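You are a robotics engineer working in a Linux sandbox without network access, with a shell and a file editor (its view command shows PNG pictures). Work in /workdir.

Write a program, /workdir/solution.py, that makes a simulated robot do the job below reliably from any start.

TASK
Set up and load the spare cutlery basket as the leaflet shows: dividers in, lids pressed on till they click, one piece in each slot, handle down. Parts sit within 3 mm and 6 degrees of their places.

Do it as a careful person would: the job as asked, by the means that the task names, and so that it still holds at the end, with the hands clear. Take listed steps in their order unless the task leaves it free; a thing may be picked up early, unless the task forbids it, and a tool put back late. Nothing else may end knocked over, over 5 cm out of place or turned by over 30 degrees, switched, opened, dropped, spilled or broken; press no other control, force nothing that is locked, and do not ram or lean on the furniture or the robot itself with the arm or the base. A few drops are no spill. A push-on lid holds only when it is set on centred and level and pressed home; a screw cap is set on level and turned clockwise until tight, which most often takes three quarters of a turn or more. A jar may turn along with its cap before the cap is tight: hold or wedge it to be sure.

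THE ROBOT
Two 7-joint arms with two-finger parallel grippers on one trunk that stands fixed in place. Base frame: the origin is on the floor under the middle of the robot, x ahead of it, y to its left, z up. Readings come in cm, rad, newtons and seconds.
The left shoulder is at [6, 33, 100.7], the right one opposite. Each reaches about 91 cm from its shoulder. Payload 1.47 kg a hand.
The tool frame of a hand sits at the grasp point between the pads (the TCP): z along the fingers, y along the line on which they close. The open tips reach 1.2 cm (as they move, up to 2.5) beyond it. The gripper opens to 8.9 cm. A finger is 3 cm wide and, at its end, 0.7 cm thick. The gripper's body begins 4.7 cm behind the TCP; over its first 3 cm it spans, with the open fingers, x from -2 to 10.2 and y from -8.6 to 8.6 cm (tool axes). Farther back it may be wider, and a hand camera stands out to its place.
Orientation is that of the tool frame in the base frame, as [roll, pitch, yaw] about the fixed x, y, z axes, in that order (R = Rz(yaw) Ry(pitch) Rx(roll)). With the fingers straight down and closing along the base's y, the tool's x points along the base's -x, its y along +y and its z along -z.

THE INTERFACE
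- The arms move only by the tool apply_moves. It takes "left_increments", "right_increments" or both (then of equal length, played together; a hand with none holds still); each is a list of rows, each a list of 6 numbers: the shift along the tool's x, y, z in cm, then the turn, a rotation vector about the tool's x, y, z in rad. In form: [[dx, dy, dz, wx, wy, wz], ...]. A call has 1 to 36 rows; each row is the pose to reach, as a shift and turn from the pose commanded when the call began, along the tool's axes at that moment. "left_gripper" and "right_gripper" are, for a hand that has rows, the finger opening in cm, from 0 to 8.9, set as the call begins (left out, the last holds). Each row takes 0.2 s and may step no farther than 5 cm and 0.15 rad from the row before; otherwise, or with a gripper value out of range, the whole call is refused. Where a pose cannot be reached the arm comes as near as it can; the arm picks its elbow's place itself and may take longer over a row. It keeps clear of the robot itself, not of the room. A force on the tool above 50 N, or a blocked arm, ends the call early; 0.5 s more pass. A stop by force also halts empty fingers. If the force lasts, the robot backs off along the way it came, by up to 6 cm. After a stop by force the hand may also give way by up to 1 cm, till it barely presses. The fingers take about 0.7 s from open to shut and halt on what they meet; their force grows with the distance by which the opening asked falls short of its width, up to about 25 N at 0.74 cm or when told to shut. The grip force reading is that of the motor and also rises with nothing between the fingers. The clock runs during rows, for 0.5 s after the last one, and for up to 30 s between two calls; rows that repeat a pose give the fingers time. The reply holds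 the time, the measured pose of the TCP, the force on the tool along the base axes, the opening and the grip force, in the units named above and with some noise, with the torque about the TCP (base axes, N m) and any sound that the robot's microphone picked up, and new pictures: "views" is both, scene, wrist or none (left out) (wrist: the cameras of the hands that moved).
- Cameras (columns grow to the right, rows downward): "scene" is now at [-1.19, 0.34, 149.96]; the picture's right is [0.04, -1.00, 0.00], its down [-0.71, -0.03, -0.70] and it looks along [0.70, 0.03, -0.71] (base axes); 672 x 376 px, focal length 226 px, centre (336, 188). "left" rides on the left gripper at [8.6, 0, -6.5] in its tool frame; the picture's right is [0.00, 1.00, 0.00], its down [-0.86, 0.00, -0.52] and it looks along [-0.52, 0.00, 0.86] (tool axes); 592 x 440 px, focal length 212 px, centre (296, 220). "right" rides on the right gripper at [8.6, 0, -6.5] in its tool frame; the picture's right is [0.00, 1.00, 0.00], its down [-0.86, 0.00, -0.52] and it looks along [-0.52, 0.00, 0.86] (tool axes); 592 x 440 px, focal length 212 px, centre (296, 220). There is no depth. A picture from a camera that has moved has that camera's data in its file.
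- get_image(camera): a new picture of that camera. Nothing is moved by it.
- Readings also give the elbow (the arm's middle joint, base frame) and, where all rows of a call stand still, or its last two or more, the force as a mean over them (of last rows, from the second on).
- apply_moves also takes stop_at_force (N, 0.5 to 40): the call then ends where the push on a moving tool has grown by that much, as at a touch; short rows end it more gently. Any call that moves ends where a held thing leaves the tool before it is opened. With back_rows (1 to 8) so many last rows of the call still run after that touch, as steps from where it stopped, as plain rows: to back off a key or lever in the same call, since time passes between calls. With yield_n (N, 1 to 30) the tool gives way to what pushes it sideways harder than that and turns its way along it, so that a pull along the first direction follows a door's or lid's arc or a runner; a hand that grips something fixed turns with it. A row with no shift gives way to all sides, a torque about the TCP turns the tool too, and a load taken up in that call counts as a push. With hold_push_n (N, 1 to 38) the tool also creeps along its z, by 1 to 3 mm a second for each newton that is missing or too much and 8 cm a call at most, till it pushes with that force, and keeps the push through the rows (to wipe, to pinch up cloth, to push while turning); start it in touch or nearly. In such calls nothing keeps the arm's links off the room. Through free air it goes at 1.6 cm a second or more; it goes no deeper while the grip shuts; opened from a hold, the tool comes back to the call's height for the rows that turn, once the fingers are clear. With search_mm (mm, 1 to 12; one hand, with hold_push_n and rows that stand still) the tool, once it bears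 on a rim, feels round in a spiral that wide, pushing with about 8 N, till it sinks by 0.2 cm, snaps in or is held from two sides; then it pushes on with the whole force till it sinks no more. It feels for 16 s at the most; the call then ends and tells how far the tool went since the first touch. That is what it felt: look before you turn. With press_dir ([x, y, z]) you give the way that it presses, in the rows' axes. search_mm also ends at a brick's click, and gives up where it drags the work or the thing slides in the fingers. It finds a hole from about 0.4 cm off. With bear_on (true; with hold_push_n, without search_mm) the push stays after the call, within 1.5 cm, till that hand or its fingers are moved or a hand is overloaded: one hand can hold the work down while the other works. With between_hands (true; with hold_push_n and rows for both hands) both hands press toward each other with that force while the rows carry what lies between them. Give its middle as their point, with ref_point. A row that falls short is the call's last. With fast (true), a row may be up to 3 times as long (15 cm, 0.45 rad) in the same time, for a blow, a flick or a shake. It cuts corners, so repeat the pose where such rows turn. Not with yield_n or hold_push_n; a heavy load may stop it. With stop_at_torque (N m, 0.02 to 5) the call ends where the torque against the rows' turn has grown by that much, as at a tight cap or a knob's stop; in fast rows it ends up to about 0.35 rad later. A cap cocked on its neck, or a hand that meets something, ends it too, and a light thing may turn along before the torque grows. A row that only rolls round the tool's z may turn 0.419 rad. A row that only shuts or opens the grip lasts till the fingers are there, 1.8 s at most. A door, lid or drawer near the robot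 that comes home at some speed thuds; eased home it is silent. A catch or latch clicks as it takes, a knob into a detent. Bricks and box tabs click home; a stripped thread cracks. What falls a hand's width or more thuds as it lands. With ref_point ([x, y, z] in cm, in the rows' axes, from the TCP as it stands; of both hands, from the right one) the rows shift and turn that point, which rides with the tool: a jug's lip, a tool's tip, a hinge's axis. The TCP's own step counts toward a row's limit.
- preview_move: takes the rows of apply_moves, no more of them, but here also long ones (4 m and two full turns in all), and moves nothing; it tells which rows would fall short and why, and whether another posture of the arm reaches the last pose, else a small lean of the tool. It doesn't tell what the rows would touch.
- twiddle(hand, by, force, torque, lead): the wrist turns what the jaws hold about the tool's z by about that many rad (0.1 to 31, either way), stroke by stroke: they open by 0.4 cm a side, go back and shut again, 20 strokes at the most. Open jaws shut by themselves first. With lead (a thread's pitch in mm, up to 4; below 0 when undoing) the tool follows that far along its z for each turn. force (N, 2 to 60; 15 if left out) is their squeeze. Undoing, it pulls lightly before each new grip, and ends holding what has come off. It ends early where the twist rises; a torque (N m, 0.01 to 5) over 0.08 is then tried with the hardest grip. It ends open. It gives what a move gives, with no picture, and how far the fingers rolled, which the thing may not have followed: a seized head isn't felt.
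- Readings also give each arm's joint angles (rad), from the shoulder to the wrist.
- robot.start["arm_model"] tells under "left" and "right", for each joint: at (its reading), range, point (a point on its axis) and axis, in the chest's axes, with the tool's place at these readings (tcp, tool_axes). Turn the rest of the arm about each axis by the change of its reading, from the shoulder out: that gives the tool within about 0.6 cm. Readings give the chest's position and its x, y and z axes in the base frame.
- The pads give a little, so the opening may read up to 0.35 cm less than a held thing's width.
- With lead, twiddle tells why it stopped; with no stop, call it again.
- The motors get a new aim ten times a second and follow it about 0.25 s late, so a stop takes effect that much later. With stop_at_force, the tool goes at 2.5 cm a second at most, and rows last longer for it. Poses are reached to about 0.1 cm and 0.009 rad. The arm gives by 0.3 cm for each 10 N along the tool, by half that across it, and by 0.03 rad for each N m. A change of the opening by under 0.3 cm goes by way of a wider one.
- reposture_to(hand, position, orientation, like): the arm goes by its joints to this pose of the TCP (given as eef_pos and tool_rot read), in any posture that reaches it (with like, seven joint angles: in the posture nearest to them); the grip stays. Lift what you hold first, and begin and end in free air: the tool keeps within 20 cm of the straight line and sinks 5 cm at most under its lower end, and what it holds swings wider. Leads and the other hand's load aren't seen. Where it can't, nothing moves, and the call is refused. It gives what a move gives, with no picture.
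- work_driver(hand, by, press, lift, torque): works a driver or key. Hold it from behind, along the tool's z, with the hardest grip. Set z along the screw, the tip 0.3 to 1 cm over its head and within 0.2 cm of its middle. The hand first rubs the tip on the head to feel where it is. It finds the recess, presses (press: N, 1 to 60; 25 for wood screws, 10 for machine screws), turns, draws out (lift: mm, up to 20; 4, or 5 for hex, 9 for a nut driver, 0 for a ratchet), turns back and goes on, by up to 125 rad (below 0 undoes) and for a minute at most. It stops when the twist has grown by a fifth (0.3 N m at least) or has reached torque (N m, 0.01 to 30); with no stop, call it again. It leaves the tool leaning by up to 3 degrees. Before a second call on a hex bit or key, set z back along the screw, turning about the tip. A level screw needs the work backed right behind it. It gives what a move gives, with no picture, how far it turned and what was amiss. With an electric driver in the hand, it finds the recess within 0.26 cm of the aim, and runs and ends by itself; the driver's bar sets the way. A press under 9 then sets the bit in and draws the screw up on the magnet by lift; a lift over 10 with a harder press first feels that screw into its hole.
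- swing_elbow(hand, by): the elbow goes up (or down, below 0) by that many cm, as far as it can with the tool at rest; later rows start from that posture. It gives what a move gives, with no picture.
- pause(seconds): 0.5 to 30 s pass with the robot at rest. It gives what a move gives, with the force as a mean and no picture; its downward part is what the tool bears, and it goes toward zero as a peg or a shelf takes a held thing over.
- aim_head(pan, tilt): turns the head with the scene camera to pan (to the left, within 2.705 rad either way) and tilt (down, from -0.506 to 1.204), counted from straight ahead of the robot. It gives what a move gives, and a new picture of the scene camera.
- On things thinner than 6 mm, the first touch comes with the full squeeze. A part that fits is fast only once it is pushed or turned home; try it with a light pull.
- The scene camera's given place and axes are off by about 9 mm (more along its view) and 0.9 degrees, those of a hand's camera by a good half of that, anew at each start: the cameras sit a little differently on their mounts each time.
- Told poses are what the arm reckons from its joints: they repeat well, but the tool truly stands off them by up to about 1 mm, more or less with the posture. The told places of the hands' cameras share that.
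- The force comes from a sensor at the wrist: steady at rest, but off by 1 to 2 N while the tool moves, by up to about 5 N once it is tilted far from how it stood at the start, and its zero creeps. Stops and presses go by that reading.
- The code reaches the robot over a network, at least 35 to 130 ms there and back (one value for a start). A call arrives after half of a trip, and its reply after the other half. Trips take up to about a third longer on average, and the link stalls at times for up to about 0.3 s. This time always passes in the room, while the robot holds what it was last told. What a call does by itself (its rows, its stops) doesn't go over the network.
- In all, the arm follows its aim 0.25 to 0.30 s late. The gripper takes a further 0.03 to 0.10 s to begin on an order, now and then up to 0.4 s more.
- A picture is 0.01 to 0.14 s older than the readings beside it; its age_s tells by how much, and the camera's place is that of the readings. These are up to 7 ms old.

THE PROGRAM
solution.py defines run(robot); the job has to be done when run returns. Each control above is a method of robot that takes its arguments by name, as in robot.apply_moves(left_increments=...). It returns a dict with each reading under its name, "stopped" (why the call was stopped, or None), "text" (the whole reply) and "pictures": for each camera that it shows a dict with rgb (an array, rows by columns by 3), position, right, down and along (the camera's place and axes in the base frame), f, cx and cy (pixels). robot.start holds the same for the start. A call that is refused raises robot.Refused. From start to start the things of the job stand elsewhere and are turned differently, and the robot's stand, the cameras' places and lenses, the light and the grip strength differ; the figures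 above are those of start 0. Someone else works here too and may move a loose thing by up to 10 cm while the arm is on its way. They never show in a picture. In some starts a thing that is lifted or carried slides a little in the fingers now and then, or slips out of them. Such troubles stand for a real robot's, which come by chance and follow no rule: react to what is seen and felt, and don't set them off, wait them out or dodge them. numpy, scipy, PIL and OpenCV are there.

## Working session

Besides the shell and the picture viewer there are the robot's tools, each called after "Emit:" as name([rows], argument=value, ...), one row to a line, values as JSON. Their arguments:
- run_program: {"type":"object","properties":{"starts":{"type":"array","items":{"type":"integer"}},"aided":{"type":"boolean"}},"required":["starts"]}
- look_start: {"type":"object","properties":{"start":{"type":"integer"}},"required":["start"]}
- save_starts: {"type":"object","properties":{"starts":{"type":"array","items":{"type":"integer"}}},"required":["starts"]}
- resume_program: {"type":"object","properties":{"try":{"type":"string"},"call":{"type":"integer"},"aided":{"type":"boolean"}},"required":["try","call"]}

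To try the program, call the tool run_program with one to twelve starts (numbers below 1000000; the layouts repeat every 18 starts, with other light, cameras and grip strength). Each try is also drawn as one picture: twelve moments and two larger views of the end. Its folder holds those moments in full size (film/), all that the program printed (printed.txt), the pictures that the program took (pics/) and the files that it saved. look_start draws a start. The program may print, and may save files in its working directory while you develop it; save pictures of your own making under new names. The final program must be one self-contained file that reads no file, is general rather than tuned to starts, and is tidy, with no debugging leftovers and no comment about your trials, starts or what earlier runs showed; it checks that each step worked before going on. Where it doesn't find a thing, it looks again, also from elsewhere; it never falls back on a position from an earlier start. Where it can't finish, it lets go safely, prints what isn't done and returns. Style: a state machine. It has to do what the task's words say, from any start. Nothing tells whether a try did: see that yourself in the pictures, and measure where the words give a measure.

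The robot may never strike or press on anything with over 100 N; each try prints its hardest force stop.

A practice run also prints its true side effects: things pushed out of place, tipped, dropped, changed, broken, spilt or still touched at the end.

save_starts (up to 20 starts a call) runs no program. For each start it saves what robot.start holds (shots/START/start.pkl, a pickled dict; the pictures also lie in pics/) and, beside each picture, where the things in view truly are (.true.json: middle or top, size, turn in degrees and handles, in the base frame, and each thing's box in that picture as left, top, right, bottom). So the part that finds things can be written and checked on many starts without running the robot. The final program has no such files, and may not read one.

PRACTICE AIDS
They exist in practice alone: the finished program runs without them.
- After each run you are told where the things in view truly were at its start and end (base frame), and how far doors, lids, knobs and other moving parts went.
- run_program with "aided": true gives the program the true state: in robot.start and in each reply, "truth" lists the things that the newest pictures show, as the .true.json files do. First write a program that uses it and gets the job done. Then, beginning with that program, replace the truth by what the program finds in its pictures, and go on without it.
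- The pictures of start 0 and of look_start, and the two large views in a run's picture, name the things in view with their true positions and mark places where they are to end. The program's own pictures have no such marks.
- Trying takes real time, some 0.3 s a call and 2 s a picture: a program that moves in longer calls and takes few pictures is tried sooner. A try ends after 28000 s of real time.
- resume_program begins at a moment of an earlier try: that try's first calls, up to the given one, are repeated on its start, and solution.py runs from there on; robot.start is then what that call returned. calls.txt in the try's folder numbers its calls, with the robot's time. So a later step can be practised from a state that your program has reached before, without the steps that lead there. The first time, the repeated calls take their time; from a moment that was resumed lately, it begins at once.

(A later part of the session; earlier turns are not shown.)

```bash
cd /workdir; cat src/a_head.py src/b_model.py
```

```text
"""Set up and load the spare cutlery basket: dividers, lids, then the cutlery bay by bay.

Lengths are in cm.  A pose is a 4 x 4 matrix, in the base frame unless its name says otherwise.
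"""
from collections import namedtuple
from contextlib import suppress
from enum import Enum, auto
from functools import lru_cache
from itertools import product

import cv2
import numpy as np
from scipy.optimize import least_squares
from scipy.spatial.transform import Rotation


# ---------------------------------------------------------------- poses and boxes

Box = namedtuple("Box", "pose half")


def pose_of(place, axes):
    pose = np.eye(4)
    pose[:3, :3], pose[:3, 3] = axes, place
    return pose


def shift(x=0.0, y=0.0, z=0.0):
    return pose_of((x, y, z), np.eye(3))


def turn(axis, degrees):
    return pose_of((0, 0, 0), Rotation.from_euler(axis, degrees, degrees=True).as_matrix())


def nudge(step):
    """The pose for a shift and a rotation vector (six numbers)."""
    return pose_of(step[:3], Rotation.from_rotvec(step[3:6]).as_matrix())


def nudges(steps):
    poses = np.tile(np.eye(4), (len(steps), 1, 1))
    poses[:, :3, :3], poses[:, :3, 3] = Rotation.from_rotvec(steps[:, 3:]).as_matrix(), steps[:, :3]
    return poses


def inverse(pose):
    return pose_of(-pose[:3, 3] @ pose[:3, :3], pose[:3, :3].T)


def step_between(first, second):
    """Shift and rotation vector from one pose to another, along the axes of the first."""
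    change = inverse(first) @ second
    return np.r_[change[:3, 3], Rotation.from_matrix(change[:3, :3]).as_rotvec()]


def apart(first, second):
    """Distance and angle (degrees) between two poses."""
    step = step_between(first, second)
    return np.linalg.norm(step[:3]), np.degrees(np.linalg.norm(step[3:]))


def placed(pose, points):
    return np.asarray(points, float) @ pose[:3, :3].T + pose[:3, 3]


def placed_by_each(poses, points):
    return points @ poses[:, :3, :3].transpose(0, 2, 1) + poses[:, None, :3, 3]


def raised(pose, height):
    return shift(z=height) @ pose


def backed(tool, distance):
    """A tool's pose drawn back, as nearly upward as it can go without moving along its closing line."""
    closing = tool[:3, 1]
    return shift(*distance * unit((0, 0, 1) - closing[2] * closing)) @ tool


def heading(pose):
    return np.degrees(np.arctan2(pose[1, 0], pose[0, 0]))


def levelled(pose, z):
    """The same place and heading, level at the height z."""
    return shift(*pose[:2, 3], z) @ turn("z", heading(pose))


def face_up(pose):
    """The turn about its length that brings a part's z upward."""
    return turn("x", 180 if pose[2, 2] < 0 else 0)


def unit(vectors):
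    return vectors / (np.linalg.norm(vectors, axis=-1, keepdims=True) + 1e-9)


def box(xs, ys, zs):
    spans = np.array([xs, ys, zs], float)
    return Box(shift(*spans.mean(1)), np.abs(spans[:, 1] - spans[:, 0]) / 2)


def boxes_at(pose, boxes, margin=0.0):
    return [Box(pose @ one.pose, one.half + margin) for one in boxes]


def hidden(eye, points, boxes):
    """Which points have a box between them and the eye."""
    covered = np.zeros(len(points), bool)
    for one in boxes:
        start = placed(inverse(one.pose), eye)
        ray = (points - eye) @ one.pose[:3, :3] + 1e-9
        ends = np.array([(-one.half - start) / ray, (one.half - start) / ray])
        enter, leave = ends.min(0).max(1), ends.max(0).min(1)
        covered |= (0 < enter) & (enter < leave) & (enter < 0.99)
    return covered


def clearance(points, boxes):
    """The least distance from any point to any box, negative inside."""
    least = 99.0
    for one in boxes:
        out = np.abs(placed(inverse(one.pose), points)) - one.half
        gaps = np.linalg.norm(np.maximum(out, 0), axis=1) + np.minimum(out.max(1), 0)
        least = min(least, gaps.min())
    return least


def skin(boxes, spacing=0.8):
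    """Points spread over the faces of some boxes."""
    points = []
    for one in boxes:
        ticks = [np.linspace(-half, half, int(2 * half / spacing) + 2) for half in one.half]
        grid = np.stack(np.meshgrid(*ticks), -1).reshape(-1, 3)
        points.append(placed(one.pose, grid[np.isclose(np.abs(grid), one.half).any(1)]))
    return np.vstack(points)


# ---------------------------------------------------------------- the parts and the hand

MAT_Z = 74.8

# Points on the edges of a part, each with the edge's direction, the way out of the part and the
# depth of the side wall below it.
Edges = namedtuple("Edges", "points along out wall")


def joined(parts):
    return Edges(*(np.concatenate(column) for column in zip(*parts)))


def edge(start, end, out, count, wall=0.0):
    start, end = np.array(start, float), np.array(end, float)
    points = start + (np.arange(count)[:, None] + 0.5) / count * (end - start)
    return Edges(points, np.tile(unit(end - start), (count, 1)),
                 np.tile(np.array(out, float), (count, 1)), np.full(count, wall))


def rectangle(x, half_x, half_y, z, counts, wall, hole=False):
    """The edges of a level face or hole, short of its corners."""
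    way, long_x, long_y = -1 if hole else 1, half_x - 0.12, half_y - 0.12
    sides = []
    for side in (1, -1):
        at_x, at_y = x + side * half_x, side * half_y
        sides.append(edge((x - long_x, at_y, z), (x + long_x, at_y, z), (0, way * side, 0), counts[0], wall))
        sides.append(edge((at_x, -long_y, z), (at_x, long_y, z), (way * side, 0, 0), counts[1], wall))
    return joined(sides)


def outline(solid, eye, rounding):
    """The silhouette of a box with rounded edges, without an end whose face is turned to the eye."""
    core, sides = solid.half - rounding, []
    for axis in range(3):
        across = [other for other in range(3) if other != axis]
        for signs in ((1, 1), (1, -1), (-1, 1), (-1, -1)):
            corner = np.zeros(3)
            corner[across] = signs
            middle, along = solid.pose[:3, 3] + corner * core, np.eye(3)[axis]
            out = unit(np.cross(along, middle - eye))
            out = out if out @ corner > 0 else -out
            if (out * corner)[across].min() >= 0 and corner[0] * unit(eye - middle)[0] < 0.28:
                middle, half = middle + rounding * out, along * (core[axis] - 0.08)
                sides.append(edge(middle - half, middle + half, out, 24 if core[axis] > 2 else 9))
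    return joined(sides)


def within(x, y, half_x, half_y):
    return (np.abs(x) <= half_x) & (np.abs(y) <= half_y)


def finger_tip(opening):
    """How far the fingers end beyond the TCP; they swing on links."""
    return np.sqrt(5.5 ** 2 - (opening / 2 - 0.9) ** 2) - 3.0


def hand_boxes(opening):
    """Body, camera, fingers and links, in the tool frame."""
    tip, gap = finger_tip(opening), opening / 2
    knuckle_y, knuckle_z = 5.1 + 1.05 * gap - 0.06 * gap ** 2, -4.0 - 0.3 * gap - 0.075 * gap ** 2
    boxes = [box((-2.3, 2.7), (-5.1, 5.1), (-17, -4.8)), box((-5.5, -2.3), (-1.8, 1.8), (-12.3, -8)),
             box((7.2, 10.6), (-2.2, 2.2), (-10, -6.6)), box((2.7, 7.2), (-0.8, 0.8), (-12.5, -9))]
    for side in (1, -1):
        boxes += [box((-1.5, 1.5), (side * gap, side * (gap + 0.7)), (tip - 1.2, tip)),
                  box((-1.5, 1.5), (side * gap, side * (gap + 1.4)), (tip - 4.9, tip - 1.2)),
                  box((-1.3, 1.3), (side * gap, side * (gap + 2.9)), (tip - 7.2, tip - 4.9)),
                  box((-0.7, 0.7), (side * (gap + 2), side * knuckle_y), (knuckle_z - 2, knuckle_z + 0.65))]
    return boxes


@lru_cache(None)
def hand_skin(opening):
    """Points on the hand, closest together on the fingers."""
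    boxes = hand_boxes(opening)
    return np.vstack([skin(boxes, 0.9), skin([one for one in boxes if one.pose[2, 3] > -2.5], 0.35)])


def tool_over(x, z, lean, depth=2.45):
    """A tool pose whose axis runs down through (x, 0, z), depth beyond the TCP.

    The fingers close along y and point toward +x by lean degrees; the camera is on the +x side.
    """
    return shift(x, 0, z) @ turn("y", -lean) @ turn("x", 180) @ shift(z=-depth)


def corner_drop(lean):
    """How far a leaning finger's lower corner lies below the middle of its tip."""
    return 1.5 * abs(np.sin(np.radians(lean)))


# The dislike of a grip that is weighed only where the better ones are hindered.
MAKESHIFT = 3.5


class Grip(namedtuple("Grip", "tool dislike width opening slack last", defaults=(0.0, 0.0, 0.4, True))):
    """A way to hold a part.

    It has the tool's pose in the part's frame, how much less it is liked, the part's width there, how wide
    the fingers open, how far short they may stop, and whether the part can be put in its place so held.
    """

    @property
    def sink(self):
        """How much farther the finger tips reach once they have shut."""
        return max(finger_tip(self.width) - finger_tip(self.opening), 0.0)


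# Each kind of part below tells its colour (tint), its solid boxes and those of its holder, the edges to
# look for from an eye, the turns (flips) that leave it the same, the grips that suit it where it lies,
# the last grips for putting it in, and its poses when it is laid on the mat or offered to the other hand.
# A grey part's pattern is 1 on its pale top face, which lies at the height top, and -1 on what is darker
# beside it.


class Basket:
    """Its frame lies under its middle, with x away from the robot and y toward its handle."""

    name, tint = "basket", "grey"
    floor, top = 0.4, 7.9
    bays, grooves = (9.0, 3.0, -3.0, -9.0), (6.0, 0.0, -6.0)
    body = [box((-6.55, 6.55), (-12.47, 12.47), (0, top)), box((-3.1, 3.1), (12.47, 14.9), (6.0, 7.4))]

    def __init__(self):
        self.boxes = [box((side * 5.75, side * 6.25), (y - 0.6, y + 0.6), (self.top, self.top + 0.7))
                      for side in (1, -1) for y in self.bays]
        ledge, end = self.top, self.top - 0.23
        self.rim = joined([one for side in (1, -1) for one in (
            edge((side * 6.55, -12.2, ledge), (side * 6.55, 12.2, ledge), (side, 0, 0), 60, 0.5),
            edge((side * 5.17, -11.7, ledge), (side * 5.17, 11.7, ledge), (-side, 0, 0), 50, 7.0),
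            edge((-4.9, side * 12.47, end), (4.9, side * 12.47, end), (0, side, 0), 30, 0.8),
            edge((-4.9, side * 11.97, end), (4.9, side * 11.97, end), (0, -side, 0), 20, 7.0))])

    def edges(self, eye):
        return self.rim

    def pattern(self, x, y):
        rim = within(x, y, 6.4, 12.3) & ~within(x, y, 5.3, 11.8)
        return 1.0 * rim - (within(x, y, 7.9, 13.6) & ~within(x, y, 6.8, 12.7))


class Divider:
    """Its frame lies under its middle, with x along it.  Its top has a broad band without holes."""

    name, tint, flips = "divider", "grey", (0, 180)
    top = 7.3
    boxes = [box((-5.1, 5.1), (-0.2, 0.2), (0, top))]
    holder = [box((end * 3.0, end * 5.2), (side * 0.25, side * 0.7), (0, 1.5)) for end in (1, -1) for side in (1, -1)]
    holes = np.array([(x, 0, z) for x in np.arange(-4.4, 4.5, 0.8).clip(-4.3, 4.3) for z in np.arange(1.1, 5.7, 0.9)])
    rim = joined([edge((-4.5, 0, top), (4.5, 0, top), (0, 0, 1), 9), edge((-4.5, 0, 0), (4.5, 0, 0), (0, 0, -1), 9),
                  edge((5.1, 0, 1), (5.1, 0, top), (1, 0, 0), 9), edge((-5.1, 0, 1), (-5.1, 0, top), (-1, 0, 0), 9)])
    upside_down = shift(z=2 * holes[:, 2].mean()) @ turn("x", 180)
    lying = [turn("z", way) @ shift(z=z) @ turn("x", side * roll) @ shift(z=-3.65)
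             for way in (0, 180) for side in (1, -1) for roll, z in ((90, 0.2), (65, 1.7), (115, 1.7))]

    def edges(self, eye):
        return rectangle(0, 5.1, 0.2, self.top, (24, 8), self.top)

    def pattern(self, x, y):
        return 1.0 * within(x, y, 5.0, 0.14) - (within(x, y, 6.2, 0.75) & ~within(x, y, 5.3, 0.35))

    def by_top(self, x, lean, depth, dislike):
        return Grip(tool_over(x, self.top - depth, lean), dislike, 0.4, 2.4, last=-3 < x < 2)

    def by_edges(self, pose, x, way, give, depth):
        """From above, across the top and the bottom edge; the hand rolls by up to give degrees less than the plate."""
        face = shift(x, 0, self.top / 2) @ turn("x", -90 if pose[2, 1] > 0 else 90) @ turn("z", way)
        roll = np.degrees(np.arcsin(np.clip((pose @ face)[2, 1], -1, 1)))
        spared = np.clip(roll, -give, give)
        tool = face @ turn("x", -spared) @ tool_over(0, 0, 0, finger_tip(self.top))
        overlap = self.top / 2 * abs(np.sin(np.radians(spared)))
        lowest = placed(pose @ tool, hand_skin(self.top))[:, 2].min()
        depth = min(depth, (lowest - floor_under(self, pose)) / max(-(pose @ tool)[2, 2], 0.1) - overlap)
        dislike = 1.2 - depth + 0.01 * give if abs(roll) < 40 and depth > 0 else np.inf
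        return Grip(tool @ shift(z=depth + overlap), dislike, 7.15, 8.7, max(depth, 0.4), False)

    def grips(self, pose):
        """By the upper edge; less deep or nearer an end if something leans there; across the edges if it lies."""
        pinches = self.last_grips() + [self.by_top(x, lean, depth, 1.0 + 0.15 * abs(x) + 0.7 * (2.3 - depth))
                                       for x, lean in ((0, 15), (0, 0), (2.5, 15), (-2.5, 15), (4.2, 0), (-4.2, 15))
                                       for depth in (2, 1.3)]
        if pose[2, 2] < 0:
            pinches = [grip._replace(tool=shift(z=self.top) @ turn("x", 180) @ grip.tool, last=False)
                       for grip in pinches]
        return pinches + [self.by_edges(pose, *choice)
                          for choice in product((3.5, -3.5, 4.3, -4.3), (0, 180), (0, 25), (1.0, 0.4))]

    def last_grips(self):
        return [self.by_top(0.0, 15, 2.3, 0.0), self.by_top(-1.0, 28, 2.3, 0.4), self.by_top(1.0, 0, 2.3, 0.6)]

    def offers(self, side, held):
        return [shift(0, y, z) @ turn("z", way) @ turn("x", -roll * side) @ shift(z=-self.top / 2)
                for y, z, way, roll in product((-8, 0, 8), (13, 17), (-25, 0, 25), (35, 55, 90))]


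class Lid:
    """Its frame lies under its middle, with x along it; a block stands at each end."""

    name, tint, flips = "lid", "grey", (0, 180)
    top, slots = 0.8, (3.25, 0.0, -3.25)
    boxes = [box((-5.25, 5.25), (-2.85, 2.85), (0, top)),
             box((5.25, 6.7), (-1.4, 1.4), (0, 2.2)), box((-6.7, -5.25), (-1.4, 1.4), (0, 2.2))]
    holder, lying = [], [turn("z", way) for way in (0, 60, -60)]

    def edges(self, eye):
        return joined([rectangle(0, 5.25, 2.85, self.top, (22, 16), self.top)]
                      + [rectangle(x, 0.575, 0.825, self.top, (4, 6), self.top, hole=True) for x in self.slots]
                      + [rectangle(x, 0.725, 1.4, 2.2, (3, 5), 2.2) for x in (5.97, -5.97)])

    def pattern(self, x, y):
        from_slot = np.min([np.abs(x - slot) for slot in self.slots], 0)
        plate = within(x, y, 5.1, 2.65) & ~within(from_slot, y, 0.7, 0.95)
        beside = within(x, y, 5.0, 4.0) & (np.abs(y) > 3.4)
        return 1.0 * plate - (beside | within(from_slot, y, 0.45, 0.7))

    def grips(self, pose):
        return self.last_grips()

    def last_grips(self):
        return [Grip(tool_over(-6.5, z, lean), dislike, 2.8, 4.4)
                for z, lean, dislike in ((1.3, 20, 0.0), (1.25, 30, 0.4), (1.15, 0, 0.5))]


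class Head:
    """The steel of a piece of cutlery, by the corners (x, y) of half its outline."""

    tint, boxes = "grey", []

    def __init__(self, corners):
        corners = np.c_[corners, np.zeros(len(corners))]
        self.length, self.width = corners[-1, 0], 2 * corners[:, 1].max()
        self.rim = joined([edge(start * mirror, end * mirror, np.cross((0, 0, 1), unit(end - start)) * mirror,
                                int(np.linalg.norm(end - start) / 0.25) + 1)
                           for start, end in zip(corners, corners[1:]) for mirror in ((1, 1, 1), (1, -1, 1))])

    def edges(self, eye):
        return self.rim


def fork_head(neck, shoulder, tines, tip, half_width):
    return Head([(neck, 0.28), (shoulder, 0.3), (tines, half_width), (tip, half_width - 0.12)])


def spoon_head(neck, middle, half_length, half_width):
    angles = np.linspace(np.pi - np.arcsin(0.3 / half_width), 0, 14)
    return Head([(neck, 0.28), *zip(middle + half_length * np.cos(angles), half_width * np.sin(angles))])


class Piece:
    """A kind of cutlery.  Its frame lies at the handle's end, x toward the head, z out of the hollow.

    The head is gripped at head_at, and bulges below the handle by bulge.
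    """

    width, half_thickness, on_rails, flips = 1.35, 0.45, 1.4, (0,)

    def __init__(self, name, tint, handle, head, head_at, bulge):
        self.name, self.tint, self.handle, self.head = name, tint, handle, head
        self.head_at, self.bulge = head_at, bulge
        self.length = length = head.length
        thick, half = self.half_thickness, head.width / 2
        tip = 0.65 * half if bulge else half
        self.boxes = [box((0, handle), (-self.width / 2, self.width / 2), (-thick, thick)),
                      box((handle, length - 1.0), (-half, half), (-thick - bulge, thick)),
                      box((length - 1.0, length), (-tip, tip), (-thick, thick))]
        self.holder = [box((x - 0.3, x + 0.3), (-2.7, 2.7), (-self.on_rails, -thick)) for x in (1.3, handle + 0.7)]
        self.lying = [turn("z", way) @ shift(-length / 2, 0, thick) @ turn("x", roll)
                      for way in (90, -90) for roll in (0, 180)]

    def rivets(self, eye):
        z = 0.35 * np.sign(eye[2])
        return joined([edge((x + side, -0.08, z), (x + side, 0.08, z), (-np.sign(side), 0, 0), 5)
                       for x in (2.35, 7.18) for side in (0.16, -0.16)])

    def edges(self, eye):
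        return outline(self.boxes[0], eye, 0.15)

    def grips(self, pose):
        """By the handle, with the camera toward the head or away from it, clear of the mat or of the rails.

        In a tight spot anywhere along it will do, with the fingers barely open.  The width lies between the
        handle's width and its thickness, as the piece may be on its side.
        """
        deep, face = np.clip(MAT_Z + 0.15 - placed(pose, (4, 0, 0))[2], -0.95, -0.3), face_up(pose)
        holds = [(3.8, 0, 28, 0.0, 2.8), (3.8, 0, 17, 0.3, 2.8), (4.0, 180, 0, 0.3, 2.8), (4.0, 180, -15, 0.6, 2.8),
                 (2.0, 0, 28, 0.9, 2.8), (5.5, 0, 28, 0.9, 2.8), (5.5, 180, -15, 1.2, 2.8)]
        holds += [(x, way, lean, MAKESHIFT, 2.0) for x in (0.6, 2, 3.5, 5, 6.5, 8, 9.2)
                  for way, lean in ((0, 0), (0, 28), (180, 0), (180, 28), (180, -20))]
        return [Grip(face @ shift(x) @ turn("z", way) @ tool_over(0, lowest + corner_drop(lean), lean), dislike + more,
                     1.15, opening, max(-0.2 - lowest, 0.4), False)
                for lowest, more in ((deep, 0.0), (-0.3, 0.8)) for x, way, lean, dislike, opening in holds]

    def last_grips(self):
        """Across the head, leaning so that the piece can be stood on its handle from above."""
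        return [Grip(turn("z", 180) @ tool_over(-self.head_at, 0, lean, depth=1.0), dislike,
                     self.head.width, self.head.width + 1.2) for lean, dislike in ((55, 0.0), (50, 0.3), (46, 0.8))]

    def offers(self, side, held):
        """Level; or, if it is held from the back, with its head raised so that it can be taken from below."""
        if held.tool[2, 2] > 0:
            return [shift(0, y, 20) @ turn("z", way * side) @ turn("y", -pitch) @ turn("x", 180) @ shift(-9)
                    for y, way, pitch in product((-8, 0, 8), (60, 90), (30, 42))]
        return [shift(0, y, 7) @ turn("z", way * side) @ shift(-9) for y in range(-12, 13, 6) for way in (90, 108)]


def floor_under(kind, pose):
    """The height of what a part lies on: the mat, or the lower table beside it."""
    return min(MAT_Z, placed(pose, skin(kind.boxes[:1], 99))[:, 2].min())


BASKET, DIVIDER, LID = Basket(), Divider(), Lid()
# How far the mouth of a slot lies above the basket's floor.
MOUTH = BASKET.top + LID.top - BASKET.floor


class Assembly:
    """The basket with the dividers and lids that are in it, as (kind, pose in its frame)."""

    tint = "grey"

    def __init__(self, parts):
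        self.boxes, edges = list(BASKET.boxes), [BASKET.rim]
        for kind, pose in parts:
            own = kind.edges(None)
            self.boxes += boxes_at(pose, kind.boxes)
            edges.append(own._replace(points=placed(pose, own.points)))
        self.all = joined(edges)

    def edges(self, eye):
        return self.all


# One kind for each bay, from the basket's handle on.
PIECES = (Piece("dinner fork", "blue", 10.5, fork_head(11.2, 13.95, 15.2, 19.6, 1.26), 17.9, 0.0),
          Piece("soup spoon", "red", 10.5, spoon_head(11.2, 16.2, 2.8, 1.8), 16.3, 0.3),
          Piece("cake fork", "yellow", 9.6, fork_head(10.2, 10.9, 11.8, 15.2, 0.96), 14.0, 0.0),
          Piece("coffee spoon", "green", 9.6, spoon_head(10.2, 12.7, 2.1, 1.26), 12.7, 0.1))

# The leaflet's steps in their order; place is in the basket's frame.  Each bay is filled from the back.
Step = namedtuple("Step", "label kind place")
STEPS = ([Step(f"divider {index + 1}", DIVIDER, shift(0, y, BASKET.floor)) for index, y in enumerate(BASKET.grooves)]
         + [Step(f"lid {index + 1}", LID, shift(0, y, BASKET.top)) for index, y in enumerate(BASKET.bays)]
         + [Step(f"{piece.name} {index + 1}", piece, shift(x, y, BASKET.floor) @ turn("y", -90))
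            for piece, y in zip(PIECES, BASKET.bays) for index, x in enumerate(LID.slots)])
```

```bash
cd /workdir; cat src/d_arm.py
```

```text
# ---------------------------------------------------------------- moving

class Trouble(Exception):
    """A step did not go as planned."""


class NoWay(Trouble):
    """No move was found that serves, or the robot would not make it."""


class Displaced(Trouble):
    """The basket is not where it was."""


class Part:
    """One part: its kind, and its pose on the table or, while it is held, in the tool frame."""

    def __init__(self, kind, pose):
        self.kind, self.pose = kind, pose

    @property
    def fallen(self):
        return self.pose[2, 2] < np.cos(np.radians(14))

    def boxes(self, frame=np.eye(4), margin=0.0):
        return boxes_at(frame @ self.pose, self.kind.boxes, margin)


class Linkage:
    """An arm's joints: where they put the tool, and which angles suit a pose best."""

    # The easy range of each joint, the strain per radian beyond it, and the strain per radian within.
    EASY = np.array([(-1.4, -0.9, -1.0, 1.15, -1.5, -0.9, -2.5), (1.4, 1.3, 1.0, 2.7, 1.5, 1.8, 2.5)])
    BEYOND = np.array((1.0, 1.0, 1.0, 3.3, 1.0, 2.0, 3.0))
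    WITHIN = np.array((0.05, 0.05, 0.45, 0.0, 0.3, 0.05, 0.1))
    SEEDS = np.array([(0, 0.3, 0, 1.7, swivel, bend, roll) for swivel, bend in ((0, 1), (1.3, 0.6), (-1.3, 0.6))
                      for roll in (-2, 0, 2)], float)

    def __init__(self, model, chest):
        self.rest, self.limits = np.array(model["at"]), np.array(model["range"]).T + ((0.12,), (-0.12,))
        self.limits[0, 3] = 0.7
        self.points = placed(chest, model["point"])
        self.axes = unit(np.array(model["axis"])) @ chest[:3, :3].T
        self.tool = chest @ pose_of(model["tcp"], np.transpose(model["tool_axes"]))
        self.wall_y = -np.inf

    def forward(self, angles):
        """For each row of angles: the tool's pose, and each joint's point and axis."""
        frames, points, axes = np.tile(np.eye(4), (len(angles), 1, 1)), [], []
        for point, axis, change in zip(self.points, self.axes, (angles - self.rest).T):
            points.append(frames[:, :3, :3] @ point + frames[:, :3, 3])
            axes.append(frames[:, :3, :3] @ axis)
            joint = np.tile(np.eye(4), (len(angles), 1, 1))
            joint[:, :3, :3] = Rotation.from_rotvec(change[:, None] * axis).as_matrix()
            joint[:, :3, 3] = point - joint[:, :3, :3] @ point
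            frames = frames @ joint
        return frames @ self.tool, np.stack(points, 1), np.stack(axes, 1)

    def wall_room(self, points, axes):
        """How far the elbow, the forearm's bulge and the wrist keep from the wall on the right."""
        return np.min([points[:, 3, 1] - 7, (points - 7.5 * axes)[:, 5, 1] - 6.5, points[:, 6, 1] - 5], 0) - self.wall_y

    def solve(self, goals, angles, ease=(3.0,) * 22):
        """From these angles on, reach each goal, easing the joints on the way; gives angles and strains.

        Strain also comes of being near the wall, or near a posture in which the joints line up.
        """
        for weight in (*ease, *[0.003] * 8):
            tools, points, axes = self.forward(angles)
            twist = Rotation.from_matrix(goals[:, :3, :3] @ tools[:, :3, :3].transpose(0, 2, 1)).as_rotvec()
            miss = np.c_[goals[:, :3, 3] - tools[:, :3, 3], 20 * twist]
            effect = np.concatenate([np.cross(axes, tools[:, None, :3, 3] - points), 20 * axes], 2)
            beyond = angles - np.clip(angles, *self.EASY)
            slope = self.BEYOND ** 2 * beyond + self.WITHIN ** 2 * angles
            stiffness = weight * (self.BEYOND ** 2 * (beyond != 0) + self.WITHIN ** 2) + 1
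            step = np.linalg.solve(effect @ effect.transpose(0, 2, 1) + stiffness[:, None] * np.eye(7),
                                   effect @ miss[..., None] - weight * slope[..., None])[..., 0]
            angles = np.clip(angles + step / np.maximum(np.abs(step).max(1, keepdims=True) / 0.4, 1), *self.limits)
        strains = (((self.BEYOND * beyond) ** 2 + (self.WITHIN * angles) ** 2).sum(1)
                   + 1.5 * np.maximum(1 - np.linalg.svd(effect, compute_uv=False)[:, -1] / 3, 0) ** 2
                   + 6 * np.maximum(1 - self.wall_room(points, axes) / 4, 0) ** 2)
        return angles, np.where(np.linalg.norm(miss, axis=1) < 0.15, strains, np.inf)

    def postures(self, goals):
        """For each goal, the angles and strains of the postures that the seeds lead to."""
        angles, strains = self.solve(np.repeat(goals, len(self.SEEDS), 0), np.tile(self.SEEDS, (len(goals), 1)))
        return angles.reshape(len(goals), -1, 7), strains.reshape(len(goals), -1)

    def strains(self, goals):
        """How hard each goal is to reach: about 0 if easy, over 2 if awkward, infinite if out of reach."""
        return self.postures(goals)[1].min(1)

    def swings(self, first, last, count):
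        """That many swings from one posture to another, each ending on the straight line between them.

        Gives each one's last pose and angles, and the tool's way; nothing if the tool would stray far.
        """
        angles = np.linspace(first, last, count + 1)
        poses = self.forward(angles)[0]
        poses[:, :3, 3] = np.linspace(poses[0, :3, 3], poses[-1, :3, 3], count + 1)
        angles, strains = self.solve(poses, angles, ease=(0.003,) * 6)
        ways = [self.forward(np.linspace(*pair, 24 // count + 1)) for pair in zip(angles, angles[1:])]
        for tools, *joints in ways:
            places, room = tools[:, :3, 3], self.wall_room(*joints)
            astray = np.linalg.norm(places - np.linspace(places[0], places[-1], len(places)), axis=1).max()
            sinks = places[:, 2].min() < places[[0, -1], 2].min() - 4
            if astray > 16 or sinks or room.min() < min(room[0], 1.0) or np.isinf(strains[1:]).any():
                return [], []
        return list(zip(poses[1:], angles[1:])), np.concatenate([way[0] for way in ways])


class Link:
    """The robot's controls, and the newest readings."""

    def __init__(self, robot):
        self.robot, self.readings = robot, dict(robot.start)

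    def call(self, control, **arguments):
        try:
            reply = getattr(self.robot, control)(**arguments)
        except self.robot.Refused as refusal:
            raise NoWay(f"{control} was refused: {refusal}") from None
        self.readings.update(reply)
        return reply


class Arm:
    """One arm, with its camera and what it holds."""

    # How far to rise before a swing, to sink after it, and to draw back toward the robot for it.
    DETOURS = ((0, 0, 0), (0, 5, 0), (5, 0, 0), (5, 5, 0), (10, 0, 0), (10, 5, 0), (5, 10, 0), (10, 10, 0), (10, 5, 6),
               (10, 10, 6), (16, 5, 0), (16, 10, 0), (16, 10, 10), (22, 10, 0), (22, 18, 0), (22, 18, 10),
               (22, 22, 16), (3, 5, 6), (5, 10, 10))

    def __init__(self, link, side):
        readings = link.readings
        self.link, self.side, self.sign = link, side, 1 if side == "left" else -1
        self.linkage = Linkage(readings["arm_model"][side],
                               pose_of(readings["chest position"], np.transpose(readings["chest axes"])))
        self.correction, self.load, self.grip, self.heard = np.eye(4), None, None, ""
        self.scatter, self.twists = np.zeros(3), []

    def reading(self, name):
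        return np.array(self.link.readings[f"{self.side}_{name}"], float)

    @property
    def pose(self):
        return pose_of(self.reading("eef_pos"), Rotation.from_euler("xyz", self.reading("tool_rot")).as_matrix())

    @property
    def opening(self):
        return float(self.reading("gripper_width"))

    @property
    def aim(self):
        """The pose last commanded, from which rows count: the tool stands a little off it."""
        return shift(*-self.scatter) @ self.pose

    def boxes(self):
        """The hand and what it holds, in the tool frame."""
        return hand_boxes(self.opening) + (self.load.boxes() if self.load else [])

    def holding_at(self, pose):
        """The tool's pose that brings the load to this pose."""
        return pose @ inverse(self.load.pose)

    def setting_down(self, spot):
        """The tool's pose that brings the load to a spot, or as near above it as the mat lets the hand come."""
        tool = self.holding_at(spot)
        return raised(tool, max(MAT_Z - placed(tool, skin(hand_boxes(self.opening), 99))[:, 2].min(), 0))

    def pads(self):
        """The place between the pads, in the load's frame: there it slides and tilts most easily."""
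        return shift(*placed(inverse(self.load.pose), (0, 0, 1.5)))

    def roll_load(self, degrees):
        """Take the load as turned about its length, and so as no longer held fit to be put in."""
        self.load.pose = self.load.pose @ turn("x", degrees)
        self.grip = self.grip._replace(tool=inverse(self.load.pose), last=False)

    def sight_load(self, views, spread, screens=(), reach=10.0, shape=None):
        """Measure how the load, or that shape of it, sits in the fingers."""
        kind = self.load.kind
        fit = refine(views, self.pose @ self.load.pose, shape or kind, spread, screens, reach, self.pads())
        if fit.share < 0.35:
            raise Trouble(f"the {kind.name} does not sit in the fingers as it should")
        self.load.pose = inverse(self.pose) @ fit.pose

    def match_load(self, views, spans, screens=(), head=True):
        """Find how far a piece has slid and tilted in the fingers."""
        pose = match_piece(views, self.pose @ self.load.pose, self.load.kind, self.pads(), spans, screens, head)
        self.load.pose = inverse(self.pose) @ pose

    def match_divider(self, view, spread):
        """Find how a divider sits in the fingers, if the picture shows its face; spread is along the tool's axes."""
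        fit = match_mesh([view], self.pose @ self.load.pose, self.pose @ shift(z=1.5), spread)
        if fit.share > PLAIN_MESH:
            before, self.load.pose = self.load.pose, inverse(self.pose) @ fit.pose
            if apart(before, self.load.pose)[1] > 90:
                self.roll_load(0)
                raise NoWay("the divider is the other way up")

    def sight_hanging(self, view):
        """Measure how a piece hangs from its head."""
        self.match_load([view], (1.2, 0, 14, 3.2), head=False)
        self.sight_load([view], (0.03, 0.1, 0.05, 0.01, 1, 2), reach=6.0)
        before = likely_twist(self.twists)
        self.twists.append(before + twist_of(view, self.pose @ self.load.pose, self.load.kind))
        self.load.pose = self.load.pose @ turn("x", likely_twist(self.twists) - before)

    def look(self):
        picture = self.link.call("get_image", camera=self.side)["pictures"][self.side]
        return View(picture, self.pose, self.opening, self.correction)

    def order(self, control, goal, **arguments):
        """Give an order that moves the arm to a goal; tells whether a touch ended it."""
        moving = apart(self.pose, goal)[0] > 0.3
        reply = self.link.call(control, **arguments)
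        miss = self.pose[:3, 3] - goal[:3, 3]
        self.scatter = 0.65 * miss * (np.linalg.norm(miss) < 0.2)
        self.heard += reply["text"]
        lost = "left the tool" in reply["text"]
        if self.load and (self.opening < 0.15 or lost and f"({self.side} hand)" in reply["text"]):
            self.load = None
            raise Trouble("the part slipped out of the fingers")
        if "out of reach" in reply["text"]:
            raise NoWay(f"the {self.side} arm fell short")
        if moving and (lost or reply["stopped"] and "stop_at_force" not in arguments):
            raise Trouble(f"the {self.side} arm was stopped: {reply['stopped']}")
        return bool(reply["stopped"])

    def move(self, *legs, grip=None, limit=None, push=None):
        """Go straight to each (pose, cm per row), bearing down by push N; tells whether a touch of limit N ended it."""
        waypoints = [self.aim]
        for goal, pace in legs:
            start, step = waypoints[-1], step_between(waypoints[-1], goal)
            count = int(np.ceil(max(np.linalg.norm(step[:3]) / pace, np.linalg.norm(step[3:]) / 0.1) - 1e-3))
            waypoints += [start @ nudge(step * (index + 1) / count) for index in range(count)]
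        waypoints = waypoints[1:] + waypoints[-1:]
        options = {"stop_at_force": limit, "hold_push_n": push, f"{self.side}_gripper": grip}
        options = {name: value for name, value in options.items() if value is not None}
        for first in range(0, len(waypoints), 36):
            rows = waypoints[first:first + 36]
            options[f"{self.side}_increments"] = [step_between(self.aim, pose).tolist() for pose in rows]
            if self.order("apply_moves", rows[-1], **options):
                return True
        return False

    def open(self, opening):
        self.load = None
        if abs(self.opening - opening) > 0.3:
            self.move(grip=opening)

    def close(self, load, grip):
        self.move(grip=0.0)
        if self.opening < 0.2 or abs(self.opening - grip.width) > 0.33 + 0.04 * grip.width:
            raise Trouble(f"the fingers did not get hold of the {load.kind.name}")
        self.load, self.grip, self.twists = load, grip, []

    def back_off(self):
        """Let go of anything but the load, and rise till the hand and the load are well above the lids."""
        self.move(grip=0.0 if self.load else min(self.opening + 1.2, 8.8))
        lowest = placed(self.pose, skin(self.boxes()))[:, 2].min()
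        rise = MAT_Z + BASKET.top + (4 if self.load else 9) - lowest
        if rise > 0:
            self.move((raised(self.pose, rise), 2))

    def travel(self, goal, obstacles):
        """Swing by the joints to a pose, in shorter swings if the robot will not make a long one."""
        route = self.route(goal, obstacles, (1, 3))
        try:
            self.follow(*route)
        except NoWay:
            self.follow(*self.route(goal, obstacles, (3,)))

    def follow(self, before, swings, after):
        if before:
            self.move(*[(pose, 3.5) for pose in before])
        for pose, angles in swings:
            self.order("reposture_to", pose, hand=self.side, position=pose[:3, 3].tolist(), like=angles.tolist(),
                       orientation=Rotation.from_matrix(pose[:3, :3]).as_euler("xyz").tolist())
        if after:
            self.move(*[(pose, 3.0) for pose in after])

    def route(self, goal, obstacles, counts):
        """A free way to a pose: straight moves as far as need be, one of counts swings, and straight moves."""
        def room(tools):
            return clearance(np.vstack([placed(tool, points) for tool in tools]), obstacles)

        starts = np.array([shift(-back, 0, rise) @ self.pose for rise, _, back in self.DETOURS])
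        ends = np.array([shift(-back / 2, 0, fall) @ goal for _, fall, back in self.DETOURS])
        now, points = np.tile(self.reading("joint angles"), (len(starts), 1)), skin(self.boxes(), 1.5)
        firsts, first_strains = self.linkage.solve(starts, now, ease=(0.003,) * 6)
        [postures], [strains] = self.linkage.postures(np.array([goal]))
        costs = strains + 0.12 * np.abs(postures - now[0]).max(1)
        for posture in postures[np.unique(costs.round(2), return_index=True)[1][:3]]:
            lasts, last_strains = self.linkage.solve(ends, np.tile(posture, (len(ends), 1)), ease=(3.0,) * 4)
            for wanted, count, (index, (rise, fall, back)) in product((3.0, 1.5), counts, enumerate(self.DETOURS)):
                if np.isinf(last_strains[index]) or (rise and np.isinf(first_strains[index])):
                    continue
                needed = min(wanted, room([starts[index], ends[index]]) - 0.2)
                swings, way = self.linkage.swings(firsts[index], lasts[index], count) if needed > 1.0 else ([], [])
                if swings and room(way) >= needed:
                    return ([raised(starts[0], rise - back / 2), starts[index]] if rise else [],
                            swings[:-1] + [(ends[index], lasts[index])],
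                            [raised(goal, fall - back / 4), goal] if fall else [])
        raise NoWay(f"the {self.side} arm found no free way")
```

```bash
cd /workdir; cat src/e_bench.py
```

```text
# ---------------------------------------------------------------- what is known of the table

TABLE = box((25, 130), (-90, 90), (MAT_Z - 10, MAT_Z))
# In the frame of the basket as first found: where loose parts may lie, the room that the leaflet may
# take up, and the wall to the right of the table.
WORKTOP = box((-23.5, 10.5), (-58, 58), (-1, 1))
LEAFLET = box((10.5, 45), (-35, 35), (0, 27))
WALL = box((-90, 45), (-80, -64.5), (-70, 90))


def middle_of(part):
    return placed(part.pose, part.kind.boxes[0].pose[:3, 3])


def settled(pose):
    """A part's measured pose, taken as level unless it clearly tilts."""
    return pose if pose[2, 2] < np.cos(np.radians(3.5)) else levelled(pose, pose[2, 3])


def is_new(part, others):
    return clearance([middle_of(part)], [one for other in others for one in other.boxes()]) > 0.6


class Bench:
    """The basket, the parts that are in it and those that are loose, as last seen."""

    def __init__(self):
        self.basket = self.home = self.front = None
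        self.loose, self.holders, self.stands, self.fitted = [], [], [], []

    @property
    def worktop(self):
        return boxes_at(self.home, [WORKTOP])[0]

    def loaded_basket(self):
        return boxes_at(self.basket, BASKET.body) + [one for part in self.fitted for one in part.boxes(self.basket)]

    def obstacles(self, but=None):
        """Everything on the table but one loose part."""
        if self.basket is None:
            return [box((25, 130), (-90, 90), (MAT_Z, MAT_Z + 12))]
        loose = [one for part in self.loose if part is not but for one in part.boxes()]
        return self.holders + boxes_at(self.home, [LEAFLET, WALL]) + self.loaded_basket() + loose

    def note_loose(self, parts):
        """Take these for the loose parts; the first ones seen also tell where the stands and rails are."""
        self.loose = sorted(parts, key=lambda part: -part.pose[1, 3])
        if self.front is None:
            self.holders = [one for part in parts for one in boxes_at(settled(part.pose), part.kind.holder)]
            dividers = [part.pose[:3, 3] for part in parts if part.kind is DIVIDER]
            self.front = shift(*np.median(dividers or [placed(self.basket, (-16, 0, 0))], axis=0)[:2], MAT_Z)

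    def gather(self, parts, view, kind, middle_y, half_y):
        """Add to some parts the other loose ones of a kind that a picture shows in a stretch of the table."""
        centre = placed(self.home, (-8, middle_y, 0))[:2]
        for pose in find_parts(view, kind, centre, (24, half_y), self.loaded_basket()):
            if is_new(Part(kind, pose), parts):
                parts.append(Part(kind, pose))

    def standing(self, frame):
        """The boxes of the cutlery that stands in the basket."""
        return [one for part in self.fitted if part.kind in PIECES for one in part.boxes(frame)]

    def fit_basket(self, view, guess, spread, screens=()):
        assembly = Assembly([(part.kind, part.pose) for part in self.fitted if part.kind not in PIECES])
        screens = list(screens) + self.standing(guess)
        return surest(refine([view], guess, assembly, spread, screens, reach, shift(z=BASKET.top)) for reach in (4, 10))

    def find_basket(self, view, centre):
        """Look for the basket all round a place; tells whether it is there."""
        guesses = guess_baskets(view, centre) + ([] if self.basket is None else [self.basket])
        pose, share = surest(self.fit_basket(view, guess, (1, 1, 0.7, 1, 1, 3)) for guess in guesses)
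        if share > 0.55:
            self.basket = levelled(pose @ shift(z=BASKET.top), MAT_Z)
            self.home = self.basket if self.home is None else self.home
        return share > 0.55

    def sight_basket(self, view, screens=()):
        """The basket's pose as this picture shows it."""
        fit = self.fit_basket(view, self.basket, (0.5, 0.5, 0.15, 0.3, 0.3, 2), screens)
        if fit.share < 0.5:
            raise Displaced("the basket is not where it was")
        self.basket = levelled(fit.pose @ shift(z=BASKET.top), MAT_Z)
        return levelled(fit.pose @ shift(z=BASKET.top), fit.pose[2, 3])

    def sight_lid(self, view, place):
        """The basket's pose, that of a lid near this place in the basket's frame, and the share seen of it."""
        basket = self.sight_basket(view, boxes_at(self.basket @ place, LID.boxes, 0.2))
        fit = refine([view], basket @ place, LID, (0.4, 0.4, 0.4, 3, 3, 3))
        return basket, inverse(basket) @ fit.pose, fit.share

    def sight_loose(self, view, part, expected):
        """A loose part's pose from close by; of poses that are the same for it, the one nearest to expected."""
        kind, centre = part.kind, middle_of(part)
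        if kind is DIVIDER and part.fallen:
            fit = match_mesh([view], expected, expected @ kind.boxes[0].pose, (0.5, 0.1, 0.5, 1.5, 3, 1.5))
            near = [fit.pose if fit.share > PLAIN_MESH else expected]
        else:
            near = [pose for pose in find_parts(view, kind, centre[:2], (9, 9), self.loaded_basket(), expected)
                    if np.linalg.norm(middle_of(Part(kind, pose)) - centre) < 2]
        if not near:
            raise Trouble(f"the {kind.name} is not where it was")
        props = boxes_at(self.basket, BASKET.body)
        pose = resting_pose(view, near[0], kind, props) @ face_up(expected) if kind in PIECES else settled(near[0])
        return min((pose @ turn("z", flip) for flip in kind.flips), key=lambda one: apart(one, expected)[1])


# ---------------------------------------------------------------- planning

# Which arm takes which loose part, by which end and which of its grips; and whether it only lays the part
# down to be taken anew.
Plan = namedtuple("Plan", "cost arm part flip grip relay", defaults=(None, None, 0, 0, False))
# The grip with which the other hand takes a part over, and the pose in which it is offered.
Passing = namedtuple("Passing", "cost grip offer", defaults=(None, None))


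def camera_at(place, way, lean):
    """The tool's pose that puts its camera at a place, toward the heading way and leaning that way."""
    return shift(*place) @ turn("z", way) @ tool_over(0, 0, lean, depth=0) @ shift(-8.6, 0, 6.5)


def crowding(points, obstacles, wanted):
    """A cost for points that come nearer to something than wanted; infinite where they touch."""
    room = clearance(points, obstacles)
    return 3 * max(1 - room / wanted, 0) if room > 0 else np.inf


def reach_costs(arm, tools, distance):
    """The arm's greatest strain on the way to each tool pose from that far back."""
    goals = np.array([backed(tool, distance * part) for tool in tools for part in (0, 0.5, 1)])
    return arm.linkage.strains(goals).reshape(-1, 3).max(1) if len(goals) else np.zeros(0)


def grip_costs(arm, pose, grips):
    """How well the arm can hold a part at this pose with each grip."""
    return reach_costs(arm, [pose @ grip.tool for grip in grips], 10) + [grip.dislike for grip in grips]


def approach_cost(kind, pose, grip, obstacles):
    """How close the open hand comes to other things on its way to a grip; infinite if there is no room."""
    tool = pose @ grip.tool
    if np.isinf(grip.dislike) or tool[2, 2] > -0.6:
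        return np.inf
    if placed(tool, hand_skin(grip.width))[:, 2].min() < floor_under(kind, pose) - 0.05:
        return np.inf
    way = [placed(backed(tool, distance), hand_skin(grip.opening)) for distance in (-grip.sink, 3)]
    return crowding(np.vstack(way), obstacles, 0.6)


def cheapest(options, costs, aim):
    if not np.isfinite(costs).any():
        raise NoWay(f"there is no way to {aim}")
    return options[int(np.argmin(costs))]


def ways_to_take(bench, arms, part, tried):
    """Plans that only pick a part up, each with its grip; one like a tool pose already tried costs more."""
    def hindrance(grip):
        repeats = sum(np.less(apart(pose @ grip.tool, tool), (1.2, 8)).all() for tool in tried)
        return approach_cost(kind, pose, grip, obstacles) + 1.5 * repeats

    kind, obstacles, ways = part.kind, bench.obstacles(but=part), []
    for flip in kind.flips:
        pose = settled(part.pose) @ turn("z", flip)
        grips = kind.grips(pose)
        costs = [hindrance(grip) if grip.dislike < MAKESHIFT else np.inf for grip in grips]
        if min(costs) >= 1.5:
            costs = [hindrance(grip) for grip in grips]
        free = np.flatnonzero(np.isfinite(costs))
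        for arm in arms:
            strains = grip_costs(arm, pose, [grips[index] for index in free])
            ways += [(Plan(costs[index] + strain, arm, part, flip, index), grips[index])
                     for index, strain in zip(free, strains)]
    return sorted(ways, key=lambda way: way[0].cost)


def plan_passing(bench, giver, held, taker, step, most=np.inf):
    """The cheapest way to hand over a part held with some grip and put it in, unless that costs more than most."""
    grips, giving = step.kind.last_grips(), boxes_at(held.tool, hand_boxes(held.opening))
    costs = (np.minimum(grip_costs(taker, bench.basket @ step.place, grips), 20)
             + [crowding(placed(grip.tool, hand_skin(grip.opening)), giving, 1.5) for grip in grips])
    cost, grip = costs.min(), grips[costs.argmin()]
    if cost + 0.5 >= most:
        return Passing(np.inf)
    offers = [bench.front @ offer for offer in step.kind.offers(taker.sign, held)]
    points, obstacles = skin(giving + boxes_at(grip.tool, hand_boxes(grip.opening)), 1.5), [TABLE] + bench.obstacles()
    wrists = placed(held.tool, (0, 0, -20)) - placed(grip.tool, (0, 0, -20))
    crossing = [max(12 - giver.sign * offer[1, :3] @ wrists, 0) for offer in offers]
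    costs = (reach_costs(giver, [offer @ held.tool for offer in offers], 5)
             + reach_costs(taker, [offer @ grip.tool for offer in offers], 8)
             + [crowding(placed(offer, points), obstacles, 2.5) for offer in offers] + crossing)
    return Passing(cost + costs.min(), grip, offers[costs.argmin()])


def plan_step(bench, arms, step, tried):
    """The cheapest plan for a step.  Parts are preferred in their order, and a fallen one before the rest."""
    kind, place, best = step.kind, bench.basket @ step.place, Plan(np.inf)
    relaying = min(grip_costs(arm, place, kind.last_grips()).min() for arm in arms) + (3 if kind is LID else 5)
    for index, part in enumerate(part for part in bench.loose if part.kind is kind):
        rank = index + 3 * (not part.fallen)
        for plan, grip in ways_to_take(bench, arms, part, tried) if best.cost > rank + 4 else []:
            cost, taker = plan.cost + rank, arms[plan.arm is arms[0]]
            if cost >= best.cost:
                break
            if grip.last:
                placing = grip_costs(plan.arm, place, [grip])[0]
            else:
                placing = plan_passing(bench, plan.arm, grip, taker, step, min(best.cost - cost, relaying)).cost
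            plan = plan._replace(cost=cost + min(placing, relaying), relay=relaying < placing)
            best = min(best, plan, key=lambda one: one.cost)
    return best


def plan_spot(bench, arm, taker):
    """Where an arm can put its load for the taker to pick it up: in a stand, or on a free spot of the table."""
    kind, obstacles = arm.load.kind, bench.obstacles()
    if kind is DIVIDER and arm.opening < 1:
        spots = [stand @ turn("z", flip) for stand in bench.stands for flip in kind.flips]
        obstacles = [one for one in obstacles if not any(one is holder for holder in bench.holders)]
    else:
        spots = [bench.front @ shift(x, y) @ lying
                 for x in (0, -2.5, 4) for y in range(-48, 49, 6) for lying in kind.lying]
    spots = [spot for spot in spots if arm.holding_at(spot)[2, 2] < 0]
    tools = [arm.setting_down(spot) for spot in spots]
    points = np.vstack([hand_skin(arm.grip.opening), skin(arm.load.boxes(), 0.35)])
    costs = reach_costs(arm, tools, 6) + [(tool @ arm.load.pose - spot)[2, 3] ** 2 for tool, spot in zip(tools, spots)]
    for index in np.flatnonzero(np.isfinite(costs)):
        costs[index] += crowding(placed(tools[index], points), obstacles, 1.0)
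        costs[index] += 0.02 * np.linalg.norm(spots[index][:2, 3] - bench.front[:2, 3])
    best, least = None, np.inf
    for index in np.argsort(costs):
        if costs[index] + 1 < least:
            ways = ways_to_take(bench, [taker], Part(kind, spots[index]), [])
            cost = costs[index] + min([plan.cost for plan, _ in ways] + [10])
            best, least = (spots[index], cost) if cost < least else (best, least)
    if best is None:
        raise NoWay(f"there is no way to lay the {kind.name} down")
    return best


def plan_drag(bench, arms, part):
    """How to pull a part to where there is room to grip it: the arm, the tool's pose on it, and the shift."""
    kind, middle, obstacles = part.kind, middle_of(part), bench.obstacles(but=part)
    points = skin(part.boxes(shift(z=0.3)), 0.5)
    least_room = min(clearance(points, obstacles) - 0.05, 0)

    def pull_cost(pull):
        x, y, _ = placed(inverse(bench.worktop.pose) @ pull, middle)
        room = clearance(np.vstack([points + share * pull[:3, 3] for share in (0.5, 1)]), obstacles)
        if room < least_room or not within(x, y, *bench.worktop.half[:2] - 4):
            return np.inf
        pose = pull @ part.pose
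        gripping = min(approach_cost(kind, pose, grip, obstacles) + grip.dislike for grip in kind.grips(pose))
        return min(gripping, 10) - min(room, 2) + 0.2 * np.linalg.norm(pull[:3, 3])

    pulls = [shift(*placed(turn("z", way), (length, 0, 0))) for length in (2.5, 5) for way in range(0, 360, 30)]
    pull = cheapest(pulls, [pull_cost(pull) for pull in pulls], f"take a {kind.name}")
    options = [(arm, shift(*middle) @ turn("z", way) @ tool_over(0, kind.boxes[0].half.min() + corner_drop(lean), lean))
               for arm in arms for way in (0, 45, -45, 90, -90) for lean in (0, 15, 30, 45)]
    costs = [reach_costs(arm, [tool, pull @ tool], 8).max()
             + crowding(np.vstack([placed(one, hand_skin(0.0)) for one in (tool, pull @ tool)]), obstacles, 1.0)
             for arm, tool in options]
    return *cheapest(options, costs, f"reach a {kind.name}"), pull
```

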